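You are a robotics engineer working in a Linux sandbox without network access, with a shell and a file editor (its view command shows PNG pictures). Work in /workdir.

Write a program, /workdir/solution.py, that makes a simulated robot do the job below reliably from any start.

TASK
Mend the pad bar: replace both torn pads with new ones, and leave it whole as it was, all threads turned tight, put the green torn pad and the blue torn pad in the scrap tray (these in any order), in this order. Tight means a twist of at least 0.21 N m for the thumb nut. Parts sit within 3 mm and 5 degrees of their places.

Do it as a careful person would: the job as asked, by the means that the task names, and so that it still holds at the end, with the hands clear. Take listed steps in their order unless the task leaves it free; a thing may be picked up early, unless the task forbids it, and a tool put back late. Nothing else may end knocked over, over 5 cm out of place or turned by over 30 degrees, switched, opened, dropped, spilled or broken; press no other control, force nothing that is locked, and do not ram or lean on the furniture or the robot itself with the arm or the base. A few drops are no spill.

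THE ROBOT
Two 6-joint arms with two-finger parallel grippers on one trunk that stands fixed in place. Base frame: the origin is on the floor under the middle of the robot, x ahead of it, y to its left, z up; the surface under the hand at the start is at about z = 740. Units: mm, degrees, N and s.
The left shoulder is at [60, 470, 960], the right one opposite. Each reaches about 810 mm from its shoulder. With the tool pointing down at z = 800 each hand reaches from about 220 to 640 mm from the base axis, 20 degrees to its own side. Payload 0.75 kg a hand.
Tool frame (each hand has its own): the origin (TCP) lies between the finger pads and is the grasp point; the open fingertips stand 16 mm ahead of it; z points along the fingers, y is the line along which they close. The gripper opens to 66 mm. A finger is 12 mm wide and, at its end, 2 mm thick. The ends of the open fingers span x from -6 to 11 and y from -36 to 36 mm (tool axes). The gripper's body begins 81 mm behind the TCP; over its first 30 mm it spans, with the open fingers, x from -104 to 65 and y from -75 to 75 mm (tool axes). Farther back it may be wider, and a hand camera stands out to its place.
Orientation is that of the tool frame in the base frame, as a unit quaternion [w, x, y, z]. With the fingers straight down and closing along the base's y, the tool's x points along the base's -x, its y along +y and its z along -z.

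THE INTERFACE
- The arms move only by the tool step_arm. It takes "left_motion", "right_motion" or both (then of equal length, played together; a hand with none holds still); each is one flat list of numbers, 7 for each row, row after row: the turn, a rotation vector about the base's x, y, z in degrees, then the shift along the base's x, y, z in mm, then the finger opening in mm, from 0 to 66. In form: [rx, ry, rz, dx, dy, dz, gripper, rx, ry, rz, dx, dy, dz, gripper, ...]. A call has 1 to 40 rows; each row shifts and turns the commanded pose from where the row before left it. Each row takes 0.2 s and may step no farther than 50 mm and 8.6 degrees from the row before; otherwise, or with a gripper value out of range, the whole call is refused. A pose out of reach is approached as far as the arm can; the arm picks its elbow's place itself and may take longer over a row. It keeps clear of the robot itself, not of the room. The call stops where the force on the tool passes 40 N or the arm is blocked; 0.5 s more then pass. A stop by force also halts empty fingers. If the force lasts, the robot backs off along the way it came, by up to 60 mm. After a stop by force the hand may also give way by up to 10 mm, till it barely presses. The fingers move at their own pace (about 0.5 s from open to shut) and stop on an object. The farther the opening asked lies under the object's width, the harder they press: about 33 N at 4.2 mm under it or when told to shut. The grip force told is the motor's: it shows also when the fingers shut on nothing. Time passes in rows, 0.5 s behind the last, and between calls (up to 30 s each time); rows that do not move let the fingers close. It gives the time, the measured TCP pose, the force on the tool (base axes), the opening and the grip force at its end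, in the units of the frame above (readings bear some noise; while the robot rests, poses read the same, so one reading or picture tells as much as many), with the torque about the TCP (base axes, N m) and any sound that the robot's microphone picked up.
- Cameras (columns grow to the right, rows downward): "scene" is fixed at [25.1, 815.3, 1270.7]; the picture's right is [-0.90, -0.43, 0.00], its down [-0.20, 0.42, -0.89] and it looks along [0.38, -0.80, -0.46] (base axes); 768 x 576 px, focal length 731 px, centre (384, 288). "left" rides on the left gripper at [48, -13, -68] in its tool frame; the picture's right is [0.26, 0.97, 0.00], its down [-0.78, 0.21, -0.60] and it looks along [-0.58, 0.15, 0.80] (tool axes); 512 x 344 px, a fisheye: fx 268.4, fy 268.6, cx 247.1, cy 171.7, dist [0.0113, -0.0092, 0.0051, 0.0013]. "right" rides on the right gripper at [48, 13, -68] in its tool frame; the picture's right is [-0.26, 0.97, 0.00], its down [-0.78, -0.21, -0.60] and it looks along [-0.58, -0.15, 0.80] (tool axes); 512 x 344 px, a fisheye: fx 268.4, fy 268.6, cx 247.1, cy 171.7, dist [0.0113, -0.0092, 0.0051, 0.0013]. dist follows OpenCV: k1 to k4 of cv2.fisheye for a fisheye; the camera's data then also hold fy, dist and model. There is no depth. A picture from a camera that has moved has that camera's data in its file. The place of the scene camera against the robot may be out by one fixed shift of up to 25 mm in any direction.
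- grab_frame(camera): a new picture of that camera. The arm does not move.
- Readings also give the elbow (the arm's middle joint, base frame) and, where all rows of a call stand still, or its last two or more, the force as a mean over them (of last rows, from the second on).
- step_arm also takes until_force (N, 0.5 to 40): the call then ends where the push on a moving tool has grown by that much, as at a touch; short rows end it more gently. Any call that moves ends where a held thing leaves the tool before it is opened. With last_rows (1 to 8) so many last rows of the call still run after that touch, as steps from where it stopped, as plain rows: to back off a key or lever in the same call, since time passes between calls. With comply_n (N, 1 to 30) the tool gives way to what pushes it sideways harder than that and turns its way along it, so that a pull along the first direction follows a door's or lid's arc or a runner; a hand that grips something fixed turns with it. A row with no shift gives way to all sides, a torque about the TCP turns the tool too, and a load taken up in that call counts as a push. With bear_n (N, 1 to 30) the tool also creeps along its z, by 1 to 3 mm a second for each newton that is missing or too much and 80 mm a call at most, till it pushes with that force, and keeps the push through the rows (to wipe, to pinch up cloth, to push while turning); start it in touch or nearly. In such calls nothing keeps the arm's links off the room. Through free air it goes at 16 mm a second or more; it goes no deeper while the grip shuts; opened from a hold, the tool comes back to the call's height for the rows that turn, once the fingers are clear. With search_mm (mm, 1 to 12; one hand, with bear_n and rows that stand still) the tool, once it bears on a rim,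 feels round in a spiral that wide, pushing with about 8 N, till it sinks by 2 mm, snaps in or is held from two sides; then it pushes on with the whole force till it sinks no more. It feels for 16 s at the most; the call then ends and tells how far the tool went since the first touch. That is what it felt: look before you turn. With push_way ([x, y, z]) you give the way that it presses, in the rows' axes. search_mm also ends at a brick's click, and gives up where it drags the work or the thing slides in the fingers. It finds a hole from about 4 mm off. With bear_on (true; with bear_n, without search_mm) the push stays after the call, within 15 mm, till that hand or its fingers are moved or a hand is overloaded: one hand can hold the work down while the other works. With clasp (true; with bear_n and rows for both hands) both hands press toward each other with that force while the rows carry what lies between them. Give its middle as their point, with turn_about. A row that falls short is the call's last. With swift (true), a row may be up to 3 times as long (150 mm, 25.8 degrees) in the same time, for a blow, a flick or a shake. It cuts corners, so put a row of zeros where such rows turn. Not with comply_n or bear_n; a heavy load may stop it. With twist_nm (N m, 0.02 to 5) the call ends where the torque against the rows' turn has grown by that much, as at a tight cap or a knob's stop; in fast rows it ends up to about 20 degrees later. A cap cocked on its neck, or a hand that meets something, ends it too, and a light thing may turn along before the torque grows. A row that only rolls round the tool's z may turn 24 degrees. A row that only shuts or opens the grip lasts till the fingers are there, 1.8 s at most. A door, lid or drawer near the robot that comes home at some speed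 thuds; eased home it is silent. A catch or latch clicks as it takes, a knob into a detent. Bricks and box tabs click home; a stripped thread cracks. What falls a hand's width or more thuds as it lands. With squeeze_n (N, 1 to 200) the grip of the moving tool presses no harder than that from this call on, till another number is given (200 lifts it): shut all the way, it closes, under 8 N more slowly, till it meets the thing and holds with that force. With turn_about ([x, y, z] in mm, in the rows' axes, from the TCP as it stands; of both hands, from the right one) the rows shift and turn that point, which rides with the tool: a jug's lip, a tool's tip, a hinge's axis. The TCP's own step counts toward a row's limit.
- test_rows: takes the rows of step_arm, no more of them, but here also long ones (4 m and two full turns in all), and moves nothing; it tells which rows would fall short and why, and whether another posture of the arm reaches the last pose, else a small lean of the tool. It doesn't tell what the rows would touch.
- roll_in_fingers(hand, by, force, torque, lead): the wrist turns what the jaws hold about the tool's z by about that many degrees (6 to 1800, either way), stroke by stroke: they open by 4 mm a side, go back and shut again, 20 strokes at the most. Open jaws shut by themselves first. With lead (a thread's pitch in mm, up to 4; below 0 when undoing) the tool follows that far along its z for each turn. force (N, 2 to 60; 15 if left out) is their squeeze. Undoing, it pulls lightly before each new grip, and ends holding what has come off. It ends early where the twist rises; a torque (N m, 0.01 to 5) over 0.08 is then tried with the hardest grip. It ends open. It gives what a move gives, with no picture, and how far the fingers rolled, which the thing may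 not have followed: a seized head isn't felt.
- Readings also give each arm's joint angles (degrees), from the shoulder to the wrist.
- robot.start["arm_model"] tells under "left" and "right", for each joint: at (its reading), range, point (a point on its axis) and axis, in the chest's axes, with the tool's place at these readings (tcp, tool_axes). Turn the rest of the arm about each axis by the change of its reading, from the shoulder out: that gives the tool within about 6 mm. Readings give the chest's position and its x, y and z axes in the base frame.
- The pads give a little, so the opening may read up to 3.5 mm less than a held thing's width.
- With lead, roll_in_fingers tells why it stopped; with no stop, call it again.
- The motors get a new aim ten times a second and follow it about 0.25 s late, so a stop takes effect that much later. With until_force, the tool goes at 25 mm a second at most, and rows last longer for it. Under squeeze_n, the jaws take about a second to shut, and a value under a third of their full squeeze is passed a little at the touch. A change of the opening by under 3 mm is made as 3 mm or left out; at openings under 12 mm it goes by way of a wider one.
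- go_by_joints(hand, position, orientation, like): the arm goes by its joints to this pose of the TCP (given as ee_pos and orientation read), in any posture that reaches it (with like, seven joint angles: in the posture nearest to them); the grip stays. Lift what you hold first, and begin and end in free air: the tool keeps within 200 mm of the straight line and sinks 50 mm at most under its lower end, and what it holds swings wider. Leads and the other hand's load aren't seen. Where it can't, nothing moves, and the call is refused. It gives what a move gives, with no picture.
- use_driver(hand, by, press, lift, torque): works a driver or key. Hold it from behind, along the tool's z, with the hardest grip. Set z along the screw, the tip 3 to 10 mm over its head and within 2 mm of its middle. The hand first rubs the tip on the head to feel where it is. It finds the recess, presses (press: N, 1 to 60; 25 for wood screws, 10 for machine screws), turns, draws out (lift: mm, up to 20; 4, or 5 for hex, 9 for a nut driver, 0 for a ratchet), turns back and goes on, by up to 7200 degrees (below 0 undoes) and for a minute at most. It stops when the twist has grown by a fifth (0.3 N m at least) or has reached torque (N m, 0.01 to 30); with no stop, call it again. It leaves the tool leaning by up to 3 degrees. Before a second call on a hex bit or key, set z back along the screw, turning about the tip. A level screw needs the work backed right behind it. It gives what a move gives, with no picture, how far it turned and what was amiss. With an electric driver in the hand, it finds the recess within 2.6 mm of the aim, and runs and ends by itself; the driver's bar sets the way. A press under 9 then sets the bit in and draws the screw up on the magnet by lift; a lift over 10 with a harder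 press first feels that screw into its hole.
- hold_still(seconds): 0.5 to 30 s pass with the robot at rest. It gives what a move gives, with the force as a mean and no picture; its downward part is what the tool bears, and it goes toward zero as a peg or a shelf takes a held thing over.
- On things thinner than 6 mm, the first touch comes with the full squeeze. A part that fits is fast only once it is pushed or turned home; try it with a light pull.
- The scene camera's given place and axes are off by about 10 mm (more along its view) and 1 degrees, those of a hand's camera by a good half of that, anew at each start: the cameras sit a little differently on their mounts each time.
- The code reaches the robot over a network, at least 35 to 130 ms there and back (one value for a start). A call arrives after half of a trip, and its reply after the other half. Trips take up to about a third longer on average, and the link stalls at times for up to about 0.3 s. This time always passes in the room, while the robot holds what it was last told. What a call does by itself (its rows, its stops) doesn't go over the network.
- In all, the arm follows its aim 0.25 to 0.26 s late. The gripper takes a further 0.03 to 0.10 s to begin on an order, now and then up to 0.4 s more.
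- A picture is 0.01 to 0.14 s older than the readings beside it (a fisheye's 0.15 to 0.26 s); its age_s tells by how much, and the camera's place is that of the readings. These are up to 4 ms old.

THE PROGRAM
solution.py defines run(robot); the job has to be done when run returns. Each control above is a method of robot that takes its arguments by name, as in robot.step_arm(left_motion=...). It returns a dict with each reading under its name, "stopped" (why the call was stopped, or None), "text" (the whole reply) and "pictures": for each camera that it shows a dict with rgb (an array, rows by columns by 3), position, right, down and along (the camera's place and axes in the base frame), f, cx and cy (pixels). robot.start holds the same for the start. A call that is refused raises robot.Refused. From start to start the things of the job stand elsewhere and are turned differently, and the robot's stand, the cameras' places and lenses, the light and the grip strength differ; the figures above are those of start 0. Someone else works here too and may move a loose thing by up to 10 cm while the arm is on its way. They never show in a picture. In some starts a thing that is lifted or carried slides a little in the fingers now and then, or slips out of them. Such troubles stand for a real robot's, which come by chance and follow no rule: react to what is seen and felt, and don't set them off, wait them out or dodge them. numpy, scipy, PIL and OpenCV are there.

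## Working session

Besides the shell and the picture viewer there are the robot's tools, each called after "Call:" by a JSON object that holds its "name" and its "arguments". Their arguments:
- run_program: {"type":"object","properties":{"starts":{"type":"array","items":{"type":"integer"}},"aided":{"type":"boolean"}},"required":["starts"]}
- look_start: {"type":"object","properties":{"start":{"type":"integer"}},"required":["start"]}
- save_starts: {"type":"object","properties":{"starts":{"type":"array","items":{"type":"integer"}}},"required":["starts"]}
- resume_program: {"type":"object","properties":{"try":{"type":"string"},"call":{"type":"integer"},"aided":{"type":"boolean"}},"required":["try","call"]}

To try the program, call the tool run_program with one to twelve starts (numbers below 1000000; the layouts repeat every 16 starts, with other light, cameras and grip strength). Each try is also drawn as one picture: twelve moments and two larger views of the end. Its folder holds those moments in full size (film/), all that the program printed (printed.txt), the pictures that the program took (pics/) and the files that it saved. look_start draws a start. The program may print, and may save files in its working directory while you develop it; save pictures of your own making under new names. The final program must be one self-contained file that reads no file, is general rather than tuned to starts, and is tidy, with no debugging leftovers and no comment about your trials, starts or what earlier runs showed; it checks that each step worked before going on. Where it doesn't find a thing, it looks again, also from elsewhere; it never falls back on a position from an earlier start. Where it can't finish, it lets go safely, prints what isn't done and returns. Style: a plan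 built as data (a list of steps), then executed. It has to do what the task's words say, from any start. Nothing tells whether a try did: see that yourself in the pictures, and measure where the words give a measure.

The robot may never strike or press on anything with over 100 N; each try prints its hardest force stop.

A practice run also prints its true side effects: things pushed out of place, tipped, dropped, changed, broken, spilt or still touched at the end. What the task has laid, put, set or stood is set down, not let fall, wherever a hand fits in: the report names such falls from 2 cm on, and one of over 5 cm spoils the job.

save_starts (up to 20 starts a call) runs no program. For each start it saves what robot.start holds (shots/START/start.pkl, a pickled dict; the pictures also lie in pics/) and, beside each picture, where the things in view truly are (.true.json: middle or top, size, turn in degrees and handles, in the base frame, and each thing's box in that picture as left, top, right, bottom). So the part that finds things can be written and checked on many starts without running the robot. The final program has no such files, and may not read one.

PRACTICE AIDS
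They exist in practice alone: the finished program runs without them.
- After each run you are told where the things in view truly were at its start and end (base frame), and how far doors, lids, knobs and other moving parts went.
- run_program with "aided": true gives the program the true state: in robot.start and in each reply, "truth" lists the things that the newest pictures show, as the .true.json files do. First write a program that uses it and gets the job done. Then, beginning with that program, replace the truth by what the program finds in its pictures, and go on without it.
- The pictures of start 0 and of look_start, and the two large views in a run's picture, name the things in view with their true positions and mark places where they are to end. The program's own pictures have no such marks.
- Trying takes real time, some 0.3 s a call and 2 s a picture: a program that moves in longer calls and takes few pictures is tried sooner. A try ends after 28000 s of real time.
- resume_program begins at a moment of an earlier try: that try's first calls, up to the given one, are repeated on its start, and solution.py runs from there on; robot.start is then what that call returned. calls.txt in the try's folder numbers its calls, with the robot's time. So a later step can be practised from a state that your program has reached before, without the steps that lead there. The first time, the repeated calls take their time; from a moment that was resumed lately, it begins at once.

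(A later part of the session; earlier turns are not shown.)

```bash
cd /workdir; cat dev/p1_core.py
```

```text
from dataclasses import dataclass
from itertools import islice, product

import cv2
import numpy as np
from numpy.linalg import inv, norm
from scipy.spatial import ConvexHull
from scipy.spatial.transform import Rotation

# ---------------------------------------------------------------- rigid motions (mm, degrees)

X, Y, Z = np.eye(3)
DOWN = np.diag([-1.0, 1.0, -1.0])


class Trouble(Exception):
    """A step did not work."""


def rot(vector):
    return cv2.Rodrigues(np.radians(np.asarray(vector, float)))[0]


def rotvec(R):
    return Rotation.from_matrix(R).as_rotvec(degrees=True)


def pose(R=np.eye(3), p=(0, 0, 0)):
    T = np.eye(4)
    T[:3, :3], T[:3, 3] = R, p
    return T


def shift(x=0.0, y=0.0, z=0.0):
    return pose(p=(x, y, z))


def apply(T, points):
    return np.asarray(points, float) @ T[:3, :3].T + T[:3, 3]


def yawed(angle):
    return pose(rot(Z * angle))


def twist(x, pivot):
    """The motion that turns by x[3:] about pivot and then shifts by x[:3]."""
    R = rot(x[3:])
    return pose(R, pivot + np.asarray(x[:3]) - R @ pivot)


def gap(A, B):
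    """Shift and turn that lead from pose A to pose B."""
    return np.r_[B[:3, 3] - A[:3, 3], rotvec(B[:3, :3] @ A[:3, :3].T)]


def heading(v):
    return np.degrees(np.arctan2(v[..., 1], v[..., 0]))


def wrap(angle, period=360.0):
    return (angle + period / 2) % period - period / 2


def tilt(T):
    return np.degrees(np.arccos(np.clip(T[2, 2], -1, 1)))


# ---------------------------------------------------------------- pictures

# Middle and spread of (log red/green, log blue/green, log brightness), balanced on the table mat.
COLOURS = {
    "table": ((-.29, -.17, 0.0), (.07, .07, .35)),
    "green": ((-.42, -1.0, -.15), (.16, .38, .6)),
    "red": ((.80, -.08, -.15), (.30, .13, .6)),
    "blue": ((-.40, .48, -.15), (.17, .17, .6)),
    "white": ((.02, -.04, .35), (.07, .07, .35)),
    "wood": ((.22, -.45, 0.0), (.09, .16, .55)),
    "yellow": ((.16, -1.15, .2), (.09, .40, .45)),
    "black": ((-.02, .03, -1.1), (.11, .12, .5)),
    "metal": ((-.03, 0.0, .1), (.10, .07, .6)),
    "chrome": ((-.02, .01, -.4), (.08, .07, 1.1)),
}
COLOUR = {name: i for i, name in enumerate([*COLOURS, "any"])}
MAT_RGB = np.float32([110, 150, 125])


class View:
    """A picture with its camera's pose and, for each pixel, how well it suits each colour."""

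    def __init__(self, picture, T=None):
        self.rgb = picture["rgb"]
        self.h, self.w = self.rgb.shape[:2]
        axes = np.array([picture["right"], picture["down"], picture["along"]]).T
        self.T = pose(axes, picture["position"]) if T is None else T
        self.dist = picture.get("dist")
        self.f = np.array([picture["f"], picture.get("fy", picture["f"])])
        self.c = np.array([picture["cx"], picture["cy"]])
        smooth = cv2.GaussianBlur(self.rgb.astype(np.float32), (0, 0), 0.7)
        a, b, _ = self.tints(smooth)
        mat = (a < -.12) & (a > -.55) & (b > -.38) & (b < .05) & (smooth[..., 1] > 50)
        self.img = smooth * MAT_RGB / (np.median(smooth[mat], 0) if mat.sum() > 500 else MAT_RGB)
        tints = self.tints(self.img)
        like = np.dstack([np.exp(-.5 * sum(((t - m) / s) ** 2 for t, m, s in zip(tints, *c)))
                          for c in COLOURS.values()])
        self.like = np.dstack([like / (like + .25 * like.max(2, keepdims=True) + .003), np.full_like(a, .8)])
        self.clear = np.ones((self.h // 4, self.w // 4), bool)

    @staticmethod
    def tints(img):
        log = np.log(img + 10)
        return log[..., 0] - log[..., 1], log[..., 2] - log[..., 1], np.log((img.mean(2) + 10) / 138)

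    def bend(self, angle):
        return np.polyval([*self.dist[::-1], 1], angle * angle)

    def pixel(self, points):
        p = (points - self.T[:3, 3]) @ self.T[:3, :3]
        if self.dist is None:
            return self.c + self.f * p[..., :2] / np.maximum(p[..., 2:], 1e-3)
        r = np.hypot(p[..., 0], p[..., 1]) + 1e-9
        angle = np.minimum(np.arctan2(r, p[..., 2]), 1.6)
        return self.c + self.f * p[..., :2] * (angle * self.bend(angle) / r)[..., None]

    def ray(self, pixels):
        m = (np.asarray(pixels, float) - self.c) / self.f
        r = norm(m, axis=-1) + 1e-9
        angle = np.arctan(r)
        if self.dist is not None:
            for _ in range(5):
                angle = r / self.bend(angle)
        d = np.concatenate([m * (np.sin(angle) / r)[..., None], np.cos(angle)[..., None]], -1)
        return d @ self.T[:3, :3].T

    def at_height(self, pixels, z):
        d = self.ray(pixels)
        return self.T[:3, 3] + d * ((z - self.T[2, 3]) / np.minimum(d[..., 2], -1e-3))[..., None]

    def inside(self, u, margin=4):
        lit = norm((u - self.c) / self.f, axis=-1) < 1.08
        return lit & (u > margin).all(-1) & (u[..., 0] < self.w - 1 - margin) & (u[..., 1] < self.h - 1 - margin)

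    def mask(self, bodies):
        """Marks the part of the picture that these bodies hide."""
        rows, columns = np.indices(self.clear.shape)
        hidden = cast(self, bodies, np.c_[columns.ravel(), rows.ravel()] * 4 + 1.5)[0] >= 0
        self.clear = cv2.dilate(hidden.reshape(rows.shape).astype(np.uint8), np.ones((3, 3))) == 0

    def shows(self, u):
        x, y = np.moveaxis((u / 4).astype(int), -1, 0)
        return self.inside(u) & self.clear[y.clip(0, self.h // 4 - 1), x.clip(0, self.w // 4 - 1)]

    def suits(self, u, colour):
        x, y = np.moveaxis(np.rint(u).astype(int), -1, 0)
        return self.like[y.clip(0, self.h - 1), x.clip(0, self.w - 1), colour]


class Solid:
    """A convex body of one colour, with upright bores (y, radius). Only a traced outline is sought in pictures."""

    def __init__(self, points, colour=None, traced=True, bores=()):
        self.points, self.bores = np.asarray(points, float), bores
        self.colour = COLOUR.get(colour, -1)
        self.traced = traced and colour is not None
        hull = ConvexHull(self.points)
        self.planes, face = np.unique(hull.equations.round(6), axis=0, return_inverse=True)
        face = face.ravel()
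        edges = np.array([(tri[k - 2], tri[k - 1], face[i], face[j])
                          for i, (tri, near) in enumerate(zip(hull.simplices, hull.neighbors))
                          for k, j in enumerate(near) if i < j and face[i] != face[j]])
        self.ends, self.faces = self.points[edges[:, :2]], edges[:, 2:]
        self.middle = self.points.mean(0)
        self.radius = norm(self.points - self.middle, axis=1).max()

    def hit(self, eye, rays):
        depth = np.full(len(rays), np.inf)
        m = self.middle - eye
        near = np.flatnonzero(m @ m - (rays @ m) ** 2 < self.radius ** 2)
        if len(near):
            slope = rays[near] @ self.planes[:, :3].T
            t = -(self.planes[:, :3] @ eye + self.planes[:, 3]) / np.where(slope == 0, 1e-12, slope)
            enter, leave = np.where(slope < 0, t, 0).max(1), np.where(slope >= 0, t, np.inf).min(1)
            met = (enter < leave) & (leave > 0)
            for y, radius in self.bores:
                off = [norm((eye + rays[near] * end[:, None] - Y * y)[:, :2], axis=1) for end in (enter, leave)]
                met &= np.maximum(*off) > radius
            depth[near] = np.where(met, enter, np.inf)
        return depth

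    def distance(self, points):
        return (points @ self.planes[:, :3].T + self.planes[:, 3]).max(1)

    def outline(self, eye, step):
        """Points on the outline, step radians apart, with their outward normals."""
        front = self.planes[:, :3] @ eye + self.planes[:, 3] > 0
        ends = self.ends[front[self.faces[:, 0]] != front[self.faces[:, 1]]]
        outward = ends.mean(1) - self.middle
        for (y, radius), z in product(self.bores, (self.points[:, 2].min(), self.points[:, 2].max())):
            rim = ring(radius, z, 36, (0, y))
            ends = np.vstack([ends, np.stack([rim, np.roll(rim, 1, 0)], 1)])
            outward = np.vstack([outward, (0, y, z) - rim])
        along, sight = ends[:, 1] - ends[:, 0], ends.mean(1) - eye
        normal = np.cross(sight, along)
        length = norm(normal, axis=1) / (sight ** 2).sum(1)
        normal *= (np.sign((normal * outward).sum(1)) / (norm(normal, axis=1) + 1e-12))[:, None]
        run = np.r_[0, np.cumsum(length)]
        at = np.arange(step / 2, run[-1], step)
        i = np.searchsorted(run, at) - 1
        return ends[i, 0] + along[i] * ((at - run[i]) / length[i])[:, None], normal[i]


def grid(xs, ys, zs):
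    return np.array(list(product(xs, ys, zs)), float)


def ring(radius, z, count, at=(0, 0)):
    a = np.arange(count) * 2 * np.pi / count
    return np.c_[at[0] + radius * np.cos(a), at[1] + radius * np.sin(a), np.full(count, z)]


def box(xs, ys, zs, colour=None, **options):
    return Solid(grid(xs, ys, zs), colour, **options)


def lathe(profile, colour=None, at=(0, 0), sides=24, **options):
    return Solid(np.vstack([ring(radius, z, sides, at) for radius, z in profile]), colour, **options)


def placed(solids, T):
    return [(solid, T) for solid in solids]


def cast(view, bodies, pixels):
    """Index of the body that each pixel shows (-1 for none) and its distance."""
    rays = view.ray(pixels)
    best, who = np.full(len(rays), np.inf), np.full(len(rays), -1)
    for i, (solid, T) in enumerate(bodies):
        depth = solid.hit((view.T[:3, 3] - T[:3, 3]) @ T[:3, :3], rays @ T[:3, :3])
        nearer = depth < best
        best[nearer], who[nearer] = depth[nearer], i
    return who, best


def clearance(points, bodies, limit=40.0):
    """How near the points come to the bodies (at most limit)."""
    for solid, T in bodies:
        near = norm(points - apply(T, solid.middle), axis=1) < solid.radius + max(limit, 0)
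        if near.any():
            limit = min(limit, solid.distance((points[near] - T[:3, 3]) @ T[:3, :3]).min())
    return limit


def visible_edges(view, bodies, others, step=4.0):
    """Outline points that should show, their normals in the picture and the colours inside and outside."""
    points, normals, owner = [], [], []
    for i, (solid, T) in enumerate(bodies):
        if solid.traced:
            p, n = solid.outline((view.T[:3, 3] - T[:3, 3]) @ T[:3, :3], step / view.f[0])
            points.append(apply(T, p))
            normals.append(n @ T[:3, :3].T)
            owner += [i] * len(p)
    points, normals, owner = np.vstack(points), np.vstack(normals), np.array(owner, int)
    u = view.pixel(points)
    shown = view.inside(u)
    points, normals, owner, u = points[shown], normals[shown], owner[shown], u[shown]
    tangent = view.pixel(points + 1e-3 * np.cross(normals, points - view.T[:3, 3])) - u
    n = tangent[:, ::-1] * (1, -1) / (norm(tangent, axis=1, keepdims=True) + 1e-12)
    n *= np.sign(((view.pixel(points + .1 * normals) - u) * n).sum(1))[:, None]
    everything = bodies + others
    colours = np.array([solid.colour for solid, _ in everything] + [COLOUR["table"]])
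    on, behind, beyond = cast(view, everything, np.vstack([u - .3 * n, u - 2 * n, u + 2 * n]))[0].reshape(3, -1)
    inner, outer = colours[owner], colours[beyond]
    keep = (on == owner) & (colours[behind] == inner) & (outer != inner) & (outer >= 0)
    return points[keep], n[keep], inner[keep], outer[keep]


def seek_edges(view, u, n, inner, outer, span):
    """Offsets along the normals to the best step from the inner to the outer colour, and which were found."""
    s = np.arange(-span - 3, span + 3.01, .5)
    line = u[:, None] + n[:, None] * s[:, None]
    across = (n[:, ::-1] * (-1, 1))[:, None]
    profile = sum(cv2.remap(view.img, (line + k * across).astype(np.float32), None, cv2.INTER_LINEAR,
                            borderMode=cv2.BORDER_REPLICATE) for k in (-1, 0, 1)) / 3
    slope = norm(profile[:, 2:] - profile[:, :-2], axis=2)[:, 4:-4]
    a, b = view.suits(line, inner[:, None]), view.suits(line, outer[:, None])
    match = a[:, 2:-10] * np.maximum(b[:, 10:-2], .35 * (1 - a[:, 10:-2]))
    middle = slope[:, 1:-1]
    peak = (middle >= slope[:, :-2]) & (middle > slope[:, 2:]) & (middle > 4)
    score = peak * match * np.sqrt(np.minimum(middle, 25)) * np.exp(-.5 * (s[6:-6] / span) ** 2)
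    i, j = np.arange(len(u)), score.argmax(1)
    before, top, after = slope[i, j], slope[i, j + 1], slope[i, j + 2]
    offset = s[6:-6][j] + .25 * (after - before) / np.maximum(2 * top - before - after, 1e-6)
    return offset, peak[i, j] & (match[i, j] > .12)


class Fit:
    """Moves a model, against a prior, until its edges lie on those in one or more pictures.

    edges(D) gives (view, points, normals, inner, outer) for each picture, for the model moved by D.
    The prior is six standard deviations, or a covariance, of shift and turn about pivot.
    """

    def __init__(self, edges, pivot, prior, spans):
        prior = np.asarray(prior, float)
        weight = inv(prior if prior.ndim == 2 else np.diag(prior ** 2))
        pivot = np.array(pivot, float)
        self.x, self.D, self.info = np.zeros(6), np.eye(4), np.zeros((6, 6))
        self.found, self.share = 0, 0.0
        for span in spans:
            matches, total = [], 0
            for view, points, n, inner, outer in edges(self.D):
                total += len(points)
                if len(points):
                    u = view.pixel(points)
                    offset, ok = seek_edges(view, u, n, inner, outer, span)
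                    matches.append((view, apply(inv(self.D), points[ok]), n[ok], ((u * n).sum(1) + offset)[ok]))
            if sum(len(m[1]) for m in matches) < 6:
                return

            def misses(x):
                D = twist(x, pivot)
                return np.concatenate([(v.pixel(apply(D, p)) * n).sum(1) - goal for v, p, n, goal in matches])

            for scale in np.geomspace(span, max(span / 6, .6), 6):
                r = misses(self.x)
                J = np.column_stack([(misses(self.x + e) - r) * 100 for e in np.eye(6) * .01])
                Jw = J.T / (1 + (r / scale) ** 2) ** 2 / max(scale, 1) ** 2
                self.info = Jw @ J
                self.x = self.x - np.linalg.solve(self.info + weight, Jw @ r + weight @ self.x)
            self.D = twist(self.x, pivot)
        self.found = int((abs(misses(self.x)) < 1.2).sum())
        self.share = self.found / total


def fit_bodies(views, bodies, others, pivot, prior, spans=(10, 5, 3)):
    def edges(D):
        moved = [(solid, D @ T) for solid, T in bodies]
        return [(view, *visible_edges(view, moved, others + view.fingers())) for view in views]

    return Fit(edges, pivot, prior, spans)


def layer(views, cells, z, colour):
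    """For each picture, how well the cells at height z suit a colour, and whether it shows them."""
    points = np.dstack([cells, np.full(cells.shape[:2], z)])
    pixels = [view.pixel(points) for view in views]
    return (np.array([view.suits(u, COLOUR[colour]) for view, u in zip(views, pixels)]),
            np.array([view.shows(u) for view, u in zip(views, pixels)]))


def plane(low, high, step):
    return np.dstack(np.meshgrid(*(np.arange(a, b, step) for a, b in zip(low, high)), indexing="ij")).astype(float)


def search(views, marks, low, high, z, yaws, step, allowed=None):
    """The level pose between low and high at which groups of coloured marks suit the pictures best, and its score."""
    edge = int(max(norm(points[:, :2], axis=1).max() for _, points in marks) / step) + 2
    cells = plane(np.subtract(low, edge * step), np.add(high, edge * step), step)
    inner = cells[edge:-edge, edge:-edge]
    layers = {}
    for colour, points in marks:
        for height in set(points[:, 2]):
            like, shown = layer(views, cells, z + height, colour)
            layers[colour, height] = ((like * shown).sum(0) + .02) / (shown.sum(0) + .1)
    usable = 1 if allowed is None else allowed(inner)
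    best = (None, -1)
    for yaw in yaws:
        score = usable
        for colour, points in marks:
            steps = np.rint(apply(yawed(yaw), points)[:, :2] / step).astype(int) + edge
            score = score * sum(layers[colour, height][i:i + inner.shape[0], j:j + inner.shape[1]]
                                for (i, j), height in zip(steps, points[:, 2])) / len(points)
        score = cv2.GaussianBlur(score, (3, 3), 0) ** (1 / len(marks))
        if score.max() > best[1]:
            best = shift(*inner[np.unravel_index(score.argmax(), score.shape)], z) @ yawed(yaw), score.max()
    return best
```

```bash
cd /workdir; cat dev/p2_arm.py dev/p3_model.py
```

```text
# ---------------------------------------------------------------- the arms

JOINTS = [0, 1, 3, 4, 5, 6]
STICK = np.array([.22, .66, .5, .2, .1, .3])  # how far friction lets each joint trail its command
SAG = np.array([0, .158, .072, 0, .043, 0])   # further trail for each mm that a degree of it lifts the hand
REACH = (225.0, 601.0)                        # of the wrist from the shoulder
HAND = 199.7                                  # from the wrist to the TCP
OPEN = 66.0
# Three straight edges of the finger on the +y side, measured from its inner face.
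FINGER_EDGES = np.array([[(-1.04, -.08, 16), (8.77, -.08, 16)], [(-23.2, 6.11, -45), (-1.04, -.08, 16)],
                         [(8.77, 1.92, 16), (16.98, 19.88, -25)]])
FINGER_HULLS = [
    [(9.2, -.3, 16.5), (-1.6, -.3, 16.5), (9.2, 2.5, 16.5), (-1.6, 2.5, 16.5), (-34, 8, -75), (18.5, 23, -30),
     (12, 8, -75), (-20, 40, -75)],
    grid((0, 25), (13, 45), (-75, -31))]
FINGERS = {side: [Solid(np.array(h) * (1, side, 1)) for h in FINGER_HULLS] for side in (1, -1)}
FINGER_POINTS = np.vstack([np.linspace(a, b, 12) for a, b in (
    ((8.8, 0, 16), (14, 6, -45)), ((-1, 0, 16), (-23, 6, -45)), ((4, 2, 16), (0, 28, -45)),
    ((8.8, 2, 16), (21, 28, -45)), ((-1, 2, 16), (-23, 28, -45)))] + [grid((10, 23), (30, 45), [-33])])
BODY_POINTS = np.vstack([grid(np.linspace(-104, 65, 9), np.linspace(-75, 75, 7), [-81]),
                         grid((-135, 70), (-75, 0, 75), (-105, -150)), grid((38, 50, 62), (-25, 0, 25), [-60])])


def hand_points(T, opening):
    fingers = [(FINGER_POINTS + Y * opening / 2) * (1, side, 1) for side in (1, -1)]
    return apply(T, np.vstack(fingers + [BODY_POINTS]))


class Shot(View):
    """A picture from a hand's camera, whose pose follows what is learnt about the arm afterwards."""

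    def __init__(self, arm):
        super().__init__(arm.robot.grab_frame(camera=arm.side)["pictures"][arm.side])
        self.arm, self.q, self.width = arm, arm.q, arm.width
        self.update()

    def update(self):
        self.hand = self.arm.true_pose(self.q)
        self.T = self.hand @ self.arm.mount
        return self

    def fingers(self):
        return [b for side in (1, -1) for b in placed(FINGERS[side], self.hand @ shift(y=side * self.width / 2))]


class Arm:
    """One arm: its kinematics, what the camera has taught about its errors, and moves that allow for friction.

    Poses passed in and out are true poses of the fingers, not those that the motors read.
    """

    def __init__(self, robot, side):
        self.robot, self.side = robot, side
        start = robot.start
        model, chest = start["arm_model"][side], np.round(start["chest position"])
        self.q0 = np.array(model["at"])[JOINTS]
        self.limits = np.array(model["range"])[JOINTS]
        self.points = np.array(model["point"])[JOINTS] + chest
        self.axes = np.array(model["axis"])[JOINTS]
        self.axes /= norm(self.axes, axis=1, keepdims=True)
        self.home = pose(Rotation.from_matrix(np.array(model["tool_axes"]).T).as_matrix(), model["tcp"] + chest)
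        self.outward = np.sign(self.points[1, 1])
        # Errors: six joint zeros, the fingers' frame on the wrist (6), droop with reach (2), the stand (3).
        self.errors = np.zeros(17)
        self.doubt = np.diag(np.array([3, 1.5, 1.8, 3, 3, 2.5, .8, .6, 1.2, .3, .3, .5, .15, .2, 20, 20, 2]) ** 2)
        self.read(start)
        self.q_seen = self.q
        self.mount = inv(self.forward(self.q)) @ View(start["pictures"][side]).T
        self.command = pose(DOWN, self.forward(self.q)[:3, 3] + (1, 0, 8))
        self.lag = np.c_[np.zeros(6), SAG, STICK]
        self.lag_doubt = np.array([np.diag([.25, .3 * sag + .001, .3 * stick]) ** 2 for sag, stick in zip(SAG, STICK)])
        self.opening = OPEN
        self.rested = True
        self.load, self.hold = None, None  # the thing in the fingers and its pose in them

    # ---- kinematics

    def forward(self, q, jacobian=False):
        T, axes, points = np.eye(4), [], []
        for axis, point, turn in zip(self.axes, self.points, q - self.q0):
            axes.append(T[:3, :3] @ axis)
            points.append(apply(T, point))
            R = rot(axis * turn)
            T = T @ pose(R, point - R @ point)
        T = T @ self.home
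        if not jacobian:
            return T
        return T, np.vstack([np.radians(np.cross(axes, T[:3, 3] - points)).T, np.transpose(axes)])

    def true_pose(self, q, errors=None):
        e = self.errors if errors is None else errors
        reach = norm(self.forward(q)[:2, 3] - self.points[1, :2]) / 100 - 4.5
        q = q + e[:6] + np.r_[0, e[12:14] * reach, 0, 0, 0]
        return shift(*e[14:]) @ self.forward(q) @ pose(rot(e[9:12]), e[6:9])

    def solve(self, T, q, model=None):
        """Joint readings near q that put the fingers at T, or None."""
        scale = np.array([1, 1, 1, 3, 3, 3])
        for _ in range(30):
            miss = gap((model or self.true_pose)(q), T) * scale
            if abs(miss).max() < .01:
                return q
            J = self.forward(q + (0 if model else self.errors[:6]), True)[1] * scale[:, None]
            step = np.linalg.solve(J.T @ J + 1e-3 * np.eye(6), J.T @ miss)
            q = q + step * min(1, 20 / abs(step).max())
        return None

    @property
    def shoulder(self):
        return self.points[1] + self.errors[14:]

    def span(self, T):
        """From the shoulder to the wrist."""
        return T[:3, 3] - HAND * T[:3, 2] - self.shoulder

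    def reaches(self, T):
        span = self.span(T)
        return norm(span[:2]) > REACH[0] and norm(span) < REACH[1]

    def posture(self, T):
        """Joint readings for T that keep away from the limits, or None."""
        if not self.reaches(T):
            return None
        swing = -self.outward * heading(self.span(T))
        q = self.solve(T, np.array([swing, 25, 75, 0, 75, swing + self.outward * (heading(T[:3, 1]) - 90)]))
        if q is None:
            return None
        q[5] = wrap(q[5])
        free = (q > self.limits[:, 0] + 4).all() and (q < self.limits[:, 1] - 4).all()
        return q if free and q[4] > 15 else None

    def within_reach(self, T):
        """T, moved level toward the shoulder or away from it as far as needed."""
        span = self.span(T)
        far = norm(span[:2])
        fit = np.clip(far, REACH[0] + 1, np.sqrt((REACH[1] - 1) ** 2 - span[2] ** 2))
        return shift(*span[:2] * (fit / far - 1)) @ T

    @property
    def T(self):
        return self.true_pose(self.q)

    @property
    def p(self):
        return self.T[:3, 3]

    def extent(self, T):
        """Points on the hand and its load, with the hand at T."""
        points = hand_points(T, self.width)
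        return np.vstack([points, apply(T @ self.hold, self.load.kind.cloud)]) if self.load else points

    def read(self, reply):
        q = np.array(reply[self.side + "_joint angles"])[JOINTS]
        T, J = self.forward(q, True)
        J, miss = J[:3] / .04, (reply[self.side + "_ee_pos"] - T[:3, 3]) / .04
        self.q = q + np.linalg.solve(J.T @ J + np.eye(6) / .03 ** 2, J.T @ miss)
        self.width = reply[self.side + "_width"]
        self.force = np.array(reply[self.side + "_force"])
        self.torque = np.dot(reply[self.side + "_moment"], -T[:3, 2])

    # ---- camera and calibration

    def look(self):
        if not self.rested:
            self.rest()
        view = Shot(self)
        view.mask(view.fingers() + (self.load.bodies(self.T @ self.hold) if self.load else []))
        return view

    def calibrate_camera(self):
        """Finds how the camera sits against the fingers, from their edges at several openings."""
        shots = []
        for opening in (20, 42, OPEN):
            self.grip(opening)
            view = self.look()
            view.T = self.mount
            shots.append((view, self.width))
        t = np.linspace(.12, .9, 12)[:, None]

        def edges(D):
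            for (view, width), side in product(shots, (1, -1)):
                for a, b in (FINGER_EDGES + Y * width / 2) * (1, side, 1):
                    points = apply(D, a + (b - a) * t)
                    along = side * (view.pixel(points + 1e-3 * (b - a)) - view.pixel(points))
                    n = along[:, ::-1] * (1, -1) / norm(along, axis=1, keepdims=True)
                    yield view, points, n, np.full(len(t), COLOUR["black"]), np.full(len(t), COLOUR["table"])

        fit = Fit(edges, self.mount[:3, 3], [6, 6, 6, .5, .5, .5], (40, 30, 20, 10, 5, 3, 3))
        if fit.share > .6:
            self.mount = inv(fit.D) @ self.mount
        return fit.share > .6

    def realign(self, D):
        """Takes it that all that was reckoned so far truly lies moved by the level motion D."""
        self.errors[14:16] += (apply(D, self.shoulder) - self.shoulder)[:2]
        self.errors[0] -= self.outward * heading(D[:3, 0])

    def localise(self, view, landmarks, others, spans):
        """Refines the arm's errors from a picture of landmarks; gives how far that moved the hand, or None."""
        travel = min(abs(view.q - self.q_seen).max(), 60) / 60
        self.doubt = self.doubt + np.diag(np.r_[[.04, .04, .06, .08, .08, .08], [.15] * 3, [0] * 8] ** 2) * travel
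        self.q_seen, T = view.q, view.update().hand
        H = np.column_stack([gap(T, self.true_pose(view.q, self.errors + e)) * 100 for e in np.eye(17) * .01])
        spread = H @ self.doubt @ H.T
        loose = 2 * spread + np.diag(np.array([1.5, 1.5, 1.5, .6, .6, .6]) ** 2)
        fit = fit_bodies([view], landmarks, others, T[:3, 3], loose, spans)
        if fit.found < 40 or fit.share < .45:
            return None
        noise = inv(fit.info * .3 + inv(loose) * .01) + np.diag(np.array([.15, .15, .2, .08, .08, .08]) ** 2)
        seen = -np.linalg.solve(fit.info + inv(loose) * .01, (fit.info + inv(loose)) @ fit.x)
        gain = self.doubt @ H.T @ inv(spread + noise)
        self.errors = self.errors + gain @ seen
        self.doubt = self.doubt - gain @ H @ self.doubt
        return norm(gap(T, view.update().hand)[:3])

    # ---- motion

    def causes(self, q, way):
        """What each joint's lag behind its command goes with: a constant, its lever and the way it moves."""
        return np.c_[np.ones(6), self.forward(q, True)[1][2], way]

    def aim(self, q, way=np.zeros(6)):
        return self.forward(q + (self.lag * self.causes(q, way)).sum(1))

    def send(self, commands, opening=None, **options):
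        """Plays commanded poses, a row or more each."""
        self.opening, self.rested = self.opening if opening is None else opening, False
        rows, last = [], self.command
        for T in commands:
            step = gap(last, T)
            spin = norm(np.cross(step[3:], last[:3, 2])) + norm(step[:3]) < 1e-3
            n = int(max(norm(step[:3]) / 45, norm(step[3:]) / (23.9 if spin else 8.4))) + 1
            rows += [[*step[3:] / n, *step[:3] / n, self.opening]] * n
            last = T
        for i in range(0, len(rows), 40):
            reply = self.robot.step_arm(**{self.side + "_motion": np.ravel(rows[i:i + 40]).tolist()}, **options)
            self.read(reply)
            if reply["stopped"]:
                self.command = self.forward(self.q)
                raise Trouble(f"the {self.side} arm was {reply['stopped']}")
        self.command = last

    def rest(self):
        """Sets the command where no joint is urged either way, so that the arm neither creeps nor presses."""
        self.send([self.aim(self.q)])
        self.rested = True

    def grip(self, opening):
        self.send([self.aim(self.q)] + [self.aim(self.q)] * 2, opening)

    def follow(self, postures, free=True, **options):
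        """Goes through the postures, one to a row. In free air it learns from where it comes to rest."""
        commands, last, way, run = [], self.q.copy(), np.zeros(6), np.zeros(6)
        for q in postures:
            step = (q - last) * (abs(q - last) > .06)
            run = run * (step * way >= 0) + abs(step)
            way, last = np.where(step == 0, way, np.sign(step)), last + step
            commands.append(self.aim(q, way))
        self.send(commands, **options)
        if free:
            causes, short = self.causes(q, way), np.clip(q - self.q, -1, 1)
            for j in np.flatnonzero(run > .3):
                self.lag_doubt[j, 0, 0] += .06 ** 2
                spread = self.lag_doubt[j] @ causes[j]
                gain = spread / (causes[j] @ spread + .11 ** 2)
                self.lag[j] += gain * short[j]
                self.lag_doubt[j] -= np.outer(gain, spread)

    def postures(self, poses):
        path = [self.q]
        for T in poses:
            q = self.solve(T, path[-1])
            if q is None or (q < self.limits[:, 0]).any() or (q > self.limits[:, 1]).any():
                raise Trouble(f"the {self.side} arm cannot reach {T[:3, 3].round()}")
            path.append(q)
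        return path[1:]

    def line(self, T, pace):
        start = self.T
        step = gap(start, T)
        n = int(max(norm(step[:3]) / pace, norm(step[3:]) / 7.5)) + 1
        return self.postures([twist(step * k / n, start[:3, 3]) @ start for k in range(1, n + 1)])

    def move(self, T, pace=15.0, **options):
        """Goes straight to T, pace mm to a row."""
        self.follow(self.line(T, pace), **options)

    def approach(self, T, within=1.0, tries=3, pace=8.0):
        """Comes down on T with a run-up for every joint, which is the only way they stop where they should."""
        for _ in range(tries):
            miss = gap(self.T, T)
            if norm(miss[:3] * (1, 1, .5)) < within and norm(miss[3:]) < .7 * within:
                return
            path = self.line(shift(z=6) @ T, pace)
            goal = self.solve(T, path[-1])
            run = goal - path[-1]
            run = np.where(run < -.01, -1, 1) * np.maximum(abs(run), .4)
            self.follow(path[:-1] + [goal - run * k for k in (1, 1, .75, .5, .25, 0)])

    def roll(self, by):
        """Turns the last joint alone; above 0 is anticlockwise from above."""
        n = int(abs(by) / 23) + 1
        self.send([self.command @ yawed(-by * k / n) for k in range(1, n + 1)])


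# ---------------------------------------------------------------- the things (origins under their middles)

TABLE_Z = 740.0
BASE_TOP, PLATE_SEAT, SPACER_SEAT, NUT_SEAT, STUD_TOP = 20.0, 32.0, 40.0, 64.0, 76.0
THREAD, PITCH = 7.5, 1.25
STUD_Y = {"left": 142.0, "right": -142.0}
SLOT_Y = {"green": 96.0, "red": 32.0, "white": -32.0, "blue": -96.0}
DOME = [(20.1, 12), (19.2, 19), (17.9, 25), (16.2, 30.9), (14.0, 36), (11.5, 40.3), (8.5, 43.4), (5.1, 45.35), (.1, 46)]
BOTH = (-1, 1)


@dataclass
class Kind:
    solids: list
    marks: list                   # groups of (colour, points) by which it is found
    period: float = 360           # the turn after which it looks the same
    berth: float = 8              # the room that hands keep from it
    pinch: tuple = (3.5, 12, 0)   # x and z of the point between the fingers that takes it, and its height on it
    grips: tuple = ()             # the hand's turns against it
    opening: float = OPEN
    width: tuple = (0, 0)         # what the opening may read when it is held
    entry: float = 0              # how far above its seat in the bar it first meets a rim

    def __post_init__(self):
        self.points = np.vstack([solid.points for solid in self.solids])
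        self.radius = norm(self.points[:, :2], axis=1).max()
        low, high = self.points.min(0), self.points.max(0)
        self.height = high[2]
        self.cloud = grid(*(np.linspace(a, b, int((b - a) / 15) + 2) for a, b in zip(low, high)))

    def grasp(self, yaw, lean):
        """The hand's pose against the thing."""
        x, z, height = self.pinch
        return shift(z=height) @ yawed(yaw) @ pose(rot(Y * lean) @ DOWN) @ shift(-x, 0, -z)

    def yaws(self, step):
        return np.arange(0, self.period or 1, step)


def around(x, y, z):
    return np.vstack([grid((-x, x), (-.7 * y, 0, .7 * y), [z]), grid((-.7 * x, 0, .7 * x), (-y, y), [z])])


def pad(colour, torn=False):
    solids = [box((-24, 24), (-24, 24), (0, 12), "wood"), lathe(DOME, colour)]
    if torn:
        solids = [solids[0], lathe(DOME[:4], colour), lathe([(16.2, 30.9)] + DOME[4:], "any", traced=False)]
    marks = [(colour, ring(15, 16, 8)), ("black" if torn else colour, ring(4, 41, 6)),
             ("wood", grid((-20, 20), (-20, 20), [12])), ("table", around(31, 31, 6))]
    return Kind(solids, marks, 90, pinch=(3.5, 12, 7.5), grips=(0, 90, 180, 270), width=(41, 50), entry=3)


BASE = Kind(
    [box((-47.1, 32), (-160.6, 160.6), (19.9, 20), "metal"),
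     box((-47.1, 32), (-160.6, 160.6), (0, 19.8), "table", traced=False)]
    + [box((-44, -33.1), (y - 20, y + 20), (20.1, 20.2), colour, traced=colour != "white") for colour, y in SLOT_Y.items()]
    + [box((-11.4, 11.4), (s * 160.6, s * 181), (3.1, 3.2), "metal") for s in BOTH]
    + [box((-27.5, 27.5), (y + s * 24.7, y + s * 27.5), (20, 23), "metal", traced=False)
       for y in SLOT_Y.values() for s in BOTH]
    + [lathe([(4, 20), (4, 75), (3, 76)], at=(0, y), sides=12) for y in STUD_Y.values()],
    [("red", np.vstack([ring(9, 80, 4, (0, y)) for y in STUD_Y.values()] + [ring(8, 50, 4, (0, SLOT_Y["red"]))])),
     ("white", ring(8, 50, 4, (0, SLOT_Y["white"]))), ("black", grid((-19, 19), (-125, -64, 0, 64, 125), [40])),
     ("table", grid((-68, 52), (-140, -70, 0, 70, 140), [20]))],
    berth=1.5)
PLATE = Kind(
    [box((-26.9, 26.9), (-158, 158), (0, 8), "black", bores=[(y, 20.7) for y in SLOT_Y.values()])],
    [("black", grid((-17, 0, 17), (-150, -128, -64, 0, 64, 128, 150), [8])),
     ("table", grid((-8, 8), SLOT_Y.values(), [4])), ("table", around(38, 168, 4))],
    180, 3, (3.5, 12, 5), (90, 270), OPEN, (50, 57), STUD_TOP - PLATE_SEAT)
SPACER = Kind(
    [lathe([(9, 23.9), (9, 24)], "chrome"), lathe([(5, 24.1), (5, 24.2)], "any"), lathe([(9, 0), (9, 23.8)], "table", traced=False)],
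    [("chrome", ring(7, 24, 10)), ("table", ring(13, 24, 10))],
    0, 4, (3.5, 12, 10), tuple(range(0, 360, 30)), 36, (13, 20), STUD_TOP - SPACER_SEAT)
NUT = Kind(
    [lathe([(13.7, 8.6), (13.7, 19)], "red"), lathe([(4.15, 19.6), (4.15, 19.7)], "black"), lathe([(7, 0), (7, 8.6)])]
    + [lathe([(4.93, 8.6), (4.93, 19)], "red", 10.9 * rot(Z * a)[:2, 0], 12) for a in range(30, 390, 60)],
    [("red", ring(9, 17, 8)), ("red", apply(yawed(30), ring(14.3, 19, 6))), ("table", ring(23, 14, 10))],
    60, 4, (.7, 5.8, 13.8), tuple(range(30, 390, 60)), 44, (24, 33), STUD_TOP - NUT_SEAT - THREAD)
TRAY = Kind(
    [box((-82, 82), (-57, 57), (0, 1), "yellow", traced=False)]
    + [box((s * 82, s * 85), (-50, 50), (0, 30), "yellow") for s in BOTH]
    + [box((-75, 75), (s * 57, s * 60), (0, 30), "yellow") for s in BOTH]
    + [Solid([(s * x, t * y, z) for x, y in ((75, 60), (72, 57), (82, 47), (85, 50), (82, 57)) for z in (0, 30)],
             "yellow", False) for s in BOTH for t in BOTH],
    [("yellow", around(78, 53, 30)), ("table", around(96, 71, 26))],
    180, 4)
TRAY_FLOOR = 4.0
LEAFLET = Kind(
    [Solid([(x, y, z) for x, z in ((-96, 0), (57, 265), (96, 0)) for y in (-210, 210)], "white")],
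    [("white", np.vstack([grid([-96 + z * 153 / 265], np.linspace(-200, 200, 11), [z]) for z in (8, 70, 140)])),
     ("table", grid([-106], np.linspace(-200, 200, 9), [0])), ("table", grid((-90, -70), (-222, 222), [0]))],
    berth=15)


class Thing:
    def __init__(self, name, kind, seat=None):
        self.name, self.kind, self.seat = name, kind, seat
        self.T = None        # its pose, once known
        self.seated = False  # it sits at its seat in the bar
        self.firm = False    # it has not stirred since the start, so it serves as a landmark

    def bodies(self, T=None):
        return placed(self.kind.solids, self.T if T is None else T)


def all_things():
    things = [Thing("bar", BASE, shift()), Thing("plate", PLATE, shift(z=PLATE_SEAT)),
              Thing("tray", TRAY), Thing("leaflet", LEAFLET)]
    for side, y in STUD_Y.items():
        things += [Thing(f"{side} spacer", SPACER, shift(0, y, SPACER_SEAT)), Thing(f"{side} nut", NUT, shift(0, y, NUT_SEAT))]
    for colour, y in SLOT_Y.items():
        seat = shift(0, y, BASE_TOP)
        if colour in ("green", "blue"):
            things += [Thing(f"torn {colour} pad", pad(colour, True), seat), Thing(f"new {colour} pad", pad(colour), seat)]
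        else:
            things.append(Thing(f"{colour} pad", pad(colour), seat))
    return {thing.name: thing for thing in things}
```

```bash
cd /workdir; cat dev/p4_bench.py
```

```text
# ---------------------------------------------------------------- what is where, and what can be reached

AREA = np.array([(150, -550), (850, 700)])  # the part of the table that is searched
CELL = 5
LEANS = (0, -8, 8, -14, 14, -20, 20, -26, 26, -32)


def effort(arm, hands, rise):
    """How unwelcome these poses are to an arm, which is least exact stretched out, folded up or twisted."""
    spans = hands[..., :3, 3] - HAND * hands[..., :3, 2] - arm.shoulder
    far, near = np.maximum(norm(spans, axis=-1), norm(spans + Z * rise, axis=-1)), norm(spans[..., :2], axis=-1)
    twisted = wrap(heading(hands[..., :3, 1]) - 90 - heading(spans))
    cost = (np.maximum(far - 500, 0) / 55) ** 2 + (np.maximum(320 - near, 0) / 55) ** 2 + (twisted / 130) ** 2
    return np.where((far < REACH[1] - 1) & (near > REACH[0] + 1) & (abs(twisted) < 166), cost, np.inf)


def cheapest(costs, count=None):
    """The indices of the finite costs, the lowest first."""
    order = np.argsort(costs, axis=None)[:count]
    return zip(*np.unravel_index(order[np.isfinite(costs.flat[order])], costs.shape))


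def lookup(chart, points):
    cells = np.rint((points - AREA[0]) / CELL).astype(int).clip(0, np.subtract(chart.shape, 1))
    return chart[cells[..., 0], cells[..., 1]]


class Bench:
    """The things on the table: finding them in pictures, and choosing grasps and places for them."""

    def __init__(self, arms):
        self.arms = arms
        self.things = all_things()
        self.bar = self.things["bar"]
        self.floor = None  # the cells of the table on which nothing unknown stands

    def standing(self, *left_out):
        left_out += tuple(arm.load for arm in self.arms)
        return [thing for thing in self.things.values() if thing.T is not None and thing not in left_out]

    def bodies(self, *left_out):
        return [body for thing in self.standing(*left_out) for body in thing.bodies()]

    def seat(self, thing):
        return self.bar.T @ thing.seat

    def room(self, points, *left_out):
        """How far the points keep from the table and from the berths of the things."""
        return min([points[:, 2].min() - TABLE_Z]
                   + [clearance(points, thing.bodies()) - thing.kind.berth for thing in self.standing(*left_out)])

    # ---- finding

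    def localise(self, view, spans=(10, 5, 3)):
        """Corrects the arm that took the picture by the parts of the bar that it shows."""
        firm = [thing for thing in self.standing() if thing.firm]
        arm = view.arm
        others = self.bodies(*firm) + (arm.load.bodies(view.hand @ arm.hold) if arm.load else [])
        return arm.localise(view, [body for thing in firm for body in thing.bodies()], others, spans) is not None

    def align(self, views):
        """Finds the bar in an arm's first pictures and ties that arm to it."""
        sightings = [(*search([view], BASE.marks, *AREA, TABLE_Z, range(-45, 46, 3), 4), view) for view in views]
        sightings = sorted((s for s in sightings if s[1] > .45), key=lambda s: -s[1])
        if not sightings:
            return False
        T, _, best = sightings[0]
        if self.bar.T is None:
            for thing in self.things.values():
                if thing.seat is not None and not thing.name.startswith("new"):
                    thing.T, thing.seated, thing.firm = T @ thing.seat, True, True
        best.arm.realign(self.bar.T @ inv(T))
        if not self.localise(best, (15, 15, 10, 5, 3, 3)):
            return False
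        for _, _, view in sightings[1:]:
            self.localise(view, (20, 15, 10, 5, 3, 3))
        return True

    def find(self, thing, views, within=None):
        """Finds a thing that stands on the table, anywhere or within so far of where it was."""
        kind = thing.kind
        low, high = AREA if within is None else (thing.T[:2, 3] - within, thing.T[:2, 3] + within)
        step = np.clip(kind.radius / 12, 1.5, 6)

        taken = self.footprints([other for other in self.standing(thing) if kind.radius < other.kind.radius * 1.1])

        def vacant(cells):
            return 1 - lookup(taken, cells)

        yaws = kind.yaws(np.degrees(step / kind.radius))
        T, score = search([view.update() for view in views], kind.marks, low, high, TABLE_Z, yaws, step, vacant)
        prior = [2 * step, 2 * step, 2, .5, .5, 3 * np.degrees(step / kind.radius)]
        fit = fit_bodies(views, thing.bodies(T), self.bodies(thing), T[:3, 3], prior, (8, 5, 3, 3))
        self.note("find", thing, score, fit)
        if score < .45 or fit.found < 15 or fit.share < .3:
            return False
        T = fit.D @ T
        yaw, was = heading(T[:3, 0]), 0 if thing.T is None else heading(thing.T[:3, 0])
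        thing.T = shift(*T[:2, 3], TABLE_Z) @ yawed(was + wrap(yaw - was, kind.period) if kind.period else was)
        thing.seated = thing.firm = False
        return True

    def refit(self, thing, view, T, spread, axes=np.eye(3)):
        """The pose near T at which a picture shows the thing, or None. The spread is given along these axes."""
        axes = np.kron(np.eye(2), axes)
        prior = axes @ np.diag(np.square(spread)) @ axes.T
        starts = [T @ yawed(yaw) for yaw in ((0, 20, -20) if thing.kind is NUT else [0])]
        pivot = apply(T, Z * thing.kind.pinch[2])
        spans = (20, 12, 6, 3, 3) if view.arm.load is thing else (10, 5, 3, 3)
        fit, T = max(((fit_bodies([view], thing.bodies(start), self.bodies(thing), pivot, prior, spans), start)
                      for start in starts), key=lambda pair: pair[0].share)
        self.note("refit", thing, 0, fit)
        return fit.D @ T if fit.found >= 12 and fit.share > .4 else None

    def note(self, *what):
        pass

    def footprints(self, things):
        covered = np.zeros(plane(*AREA, CELL).shape[:2], np.uint8)
        for thing in things:
            cells = (apply(thing.T, thing.kind.points)[:, :2] - AREA[0]) / CELL
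            cv2.fillConvexPoly(covered, cv2.convexHull(np.rint(cells[:, ::-1]).astype(np.int32)), 1)
        return covered

    def map_floor(self, views):
        like, shown = layer([view.update() for view in views], plane(*AREA, CELL), TABLE_Z, "table")
        seen = ((like * shown).max(0) > .5).astype(np.uint8)
        known = cv2.dilate(self.footprints(self.standing()), np.ones((9, 9)))
        self.floor = cv2.morphologyEx(seen | known, cv2.MORPH_CLOSE, np.ones((3, 3)))
        self.floor[[0, -1]] = self.floor[:, [0, -1]] = 0

    # ---- choosing

    def rise(self, thing, T):
        """How far a thing has to be lifted straight up from T to be free."""
        return 10 + (thing.kind.entry if T[2, 3] > TABLE_Z + 10 else 0)

    def opening(self, thing, T):
        """How far the fingers open round a thing at T: in the tray, no farther than needed."""
        return thing.kind.width[1] + 5 if abs(T[2, 3] - TABLE_Z - TRAY_FLOOR) < 1 else thing.kind.opening

    def allows(self, arm, thing, T, G):
        """Whether the hand fits round the thing at T in the grasp G, and can come and go."""
        hands = [shift(z=z) @ T @ G for z in (0, self.rise(thing, T))]
        points = np.vstack([hand_points(hand, self.opening(thing, T)) for hand in hands])
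        return self.room(points, thing) > 0 and all(arm.posture(hand) is not None for hand in hands)

    def ways(self, thing, poses, start=None):
        """(cost, arm, grasp, pose) for each grasp that suits the thing at one of the poses and at start, cheapest first."""
        grasps, leans = zip(*((thing.kind.grasp(yaw, lean), lean) for yaw, lean in product(thing.kind.grips, LEANS)))
        grasps = np.array(grasps)[:, None]
        costs = np.abs(leans)[:, None] / 7
        for ends in [poses] if start is None else [poses, [start]]:
            costs = costs + [effort(arm, np.array(ends) @ grasps, self.rise(thing, ends[0])) for arm in self.arms]
        wanted = {}
        for a, g, i in cheapest(costs):
            arm, G = self.arms[a], grasps[g, 0]
            if (a, g) not in wanted:
                wanted[a, g] = start is None or self.allows(arm, thing, start, G)
            if wanted[a, g] and self.allows(arm, thing, poses[i], G):
                wanted[a, g] = False
                yield costs[a, g, i], arm, G, poses[i]

    def spot(self, arm, thing, G, onward=()):
        """The cost and pose of a free place for the thing in the grasp G, where one of the onward ways can take it up."""
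        space = cv2.distanceTransform(self.floor & ~self.footprints(self.standing(thing)), cv2.DIST_L2, 5) * CELL
        cells, turns = plane(*AREA, 3 * CELL).reshape(-1, 2), np.arange(-180, 180, 15)
        spots = np.array([[yawed(heading(thing.T[:3, 0]) + turn)] * len(cells) for turn in turns])
        spots[..., :2, 3], spots[..., 2, 3] = cells, TABLE_Z
        sole = thing.kind.cloud[thing.kind.cloud[:, 2] == 0]
        under = np.array([cells[:, None] + sole @ T[:2, :3].T for T in spots[:, 0]])
        margin = lookup(space, under).min(2)
        costs = np.where(margin < 15, np.inf, (np.maximum(50 - margin, 0) / 15) ** 2) + effort(arm, spots @ G, 10)
        costs += norm(cells - thing.T[:2, 3], axis=1) / 200 + abs(turns[:, None]) / 200
        if onward:
            costs = costs + [cost + effort(taker, spots @ grasp, 10) for cost, taker, grasp, _ in onward]
        else:
            # Where both hands reach is kept free for passing things over.
            other = self.arms[1 - self.arms.index(arm)]
            costs = costs[None] + 2 * (norm(cells - other.shoulder[:2], axis=1) < REACH[1] + 90)
        for way, turn, cell in cheapest(costs, 60):
            hands = [(arm, G)] + [onward[way][1:3]] if onward else [(arm, G)]
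            if all(self.allows(hand, thing, spots[turn, cell], grasp) for hand, grasp in hands):
                return costs[way, turn, cell], spots[turn, cell]
        return np.inf, None

    def route(self, thing, goals):
        """The arm, grasp and end of the thing's next move toward one of the goals; with none, to any free place."""
        for _, *way in self.ways(thing, goals, thing.T) if goals else ():
            return way
        onward = list(islice(self.ways(thing, goals), 12)) if goals else []
        best = (np.inf,)
        if onward or not goals:
            for cost, arm, G, _ in islice(self.ways(thing, [thing.T]), 10):
                more, spot = self.spot(arm, thing, G, onward) if cost < best[0] - 1 else (np.inf, None)
                if cost + more < best[0]:
                    best = cost + more, arm, G, spot
        if best[0] == np.inf:
            raise Trouble(f"no hand can move the {thing.name}")
        return best[1:]

    def seats(self, thing):
        """The thing's seat, at each turn at which it fits there. The plate keeps its way round."""
        step = {PLATE.period: 360, 0: 30}.get(thing.kind.period, thing.kind.period if thing.kind is not NUT else 30)
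        return [self.seat(thing) @ yawed(yaw) for yaw in range(0, 360, step)]

    def tray_places(self, thing):
        """Free poses on the tray's floor; in an empty tray, only those that leave most room for another pad."""
        tray = self.things["tray"]
        inside = [other for other in self.standing(thing, tray) if self.in_tray(other)]
        bodies = [body for other in inside + [tray] for body in other.bodies()]
        places = [tray.T @ shift(x, y, TRAY_FLOOR) @ yawed(yaw) for x, y, yaw in
                  product(range(-44, 45, 11) if inside else (-44, 44), range(-22, 23, 11), range(0, 90, 15))]
        sides = thing.kind.cloud[thing.kind.cloud[:, 2] > 5]
        return [T @ yawed(yaw) for T in places if clearance(apply(T, sides), bodies) > 7 for yaw in range(0, 360, 90)]

    def in_tray(self, thing):
        return (abs((inv(self.things["tray"].T) @ thing.T)[:2, 3]) < (62, 37)).all()

    def sweep(self, nut):
        """How to turn a nut on its stud: the arm, its lean, and the lowest yaw and the width of a stroke."""
        seat, best = self.seat(nut), (np.inf,)
        for lean, arm in product([lean for lean in LEANS if lean <= 0], self.arms):
            middle = heading(seat[:3, 3] - arm.shoulder)
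            at = shift(*seat[:3, 3])
            for arc in (300, 240, 180, 120, 60) if lean == 0 else (120, 60):
                grasps = [NUT.grasp(middle + turn, lean) for turn in np.linspace(-arc / 2 - 5, arc / 2 + 5, arc // 20 + 1)]
                cost = effort(arm, at @ grasps, 15).max() - (arc / 260) ** 2 + abs(lean) / 5 + 60 / arc
                if cost < best[0] and all(self.allows(arm, nut, at, G) for G in grasps):
                    best = cost, arm, lean, middle - arc / 2, arc
        if best[0] == np.inf:
            raise Trouble(f"no hand can turn the {nut.name}")
        return best[1:]
```

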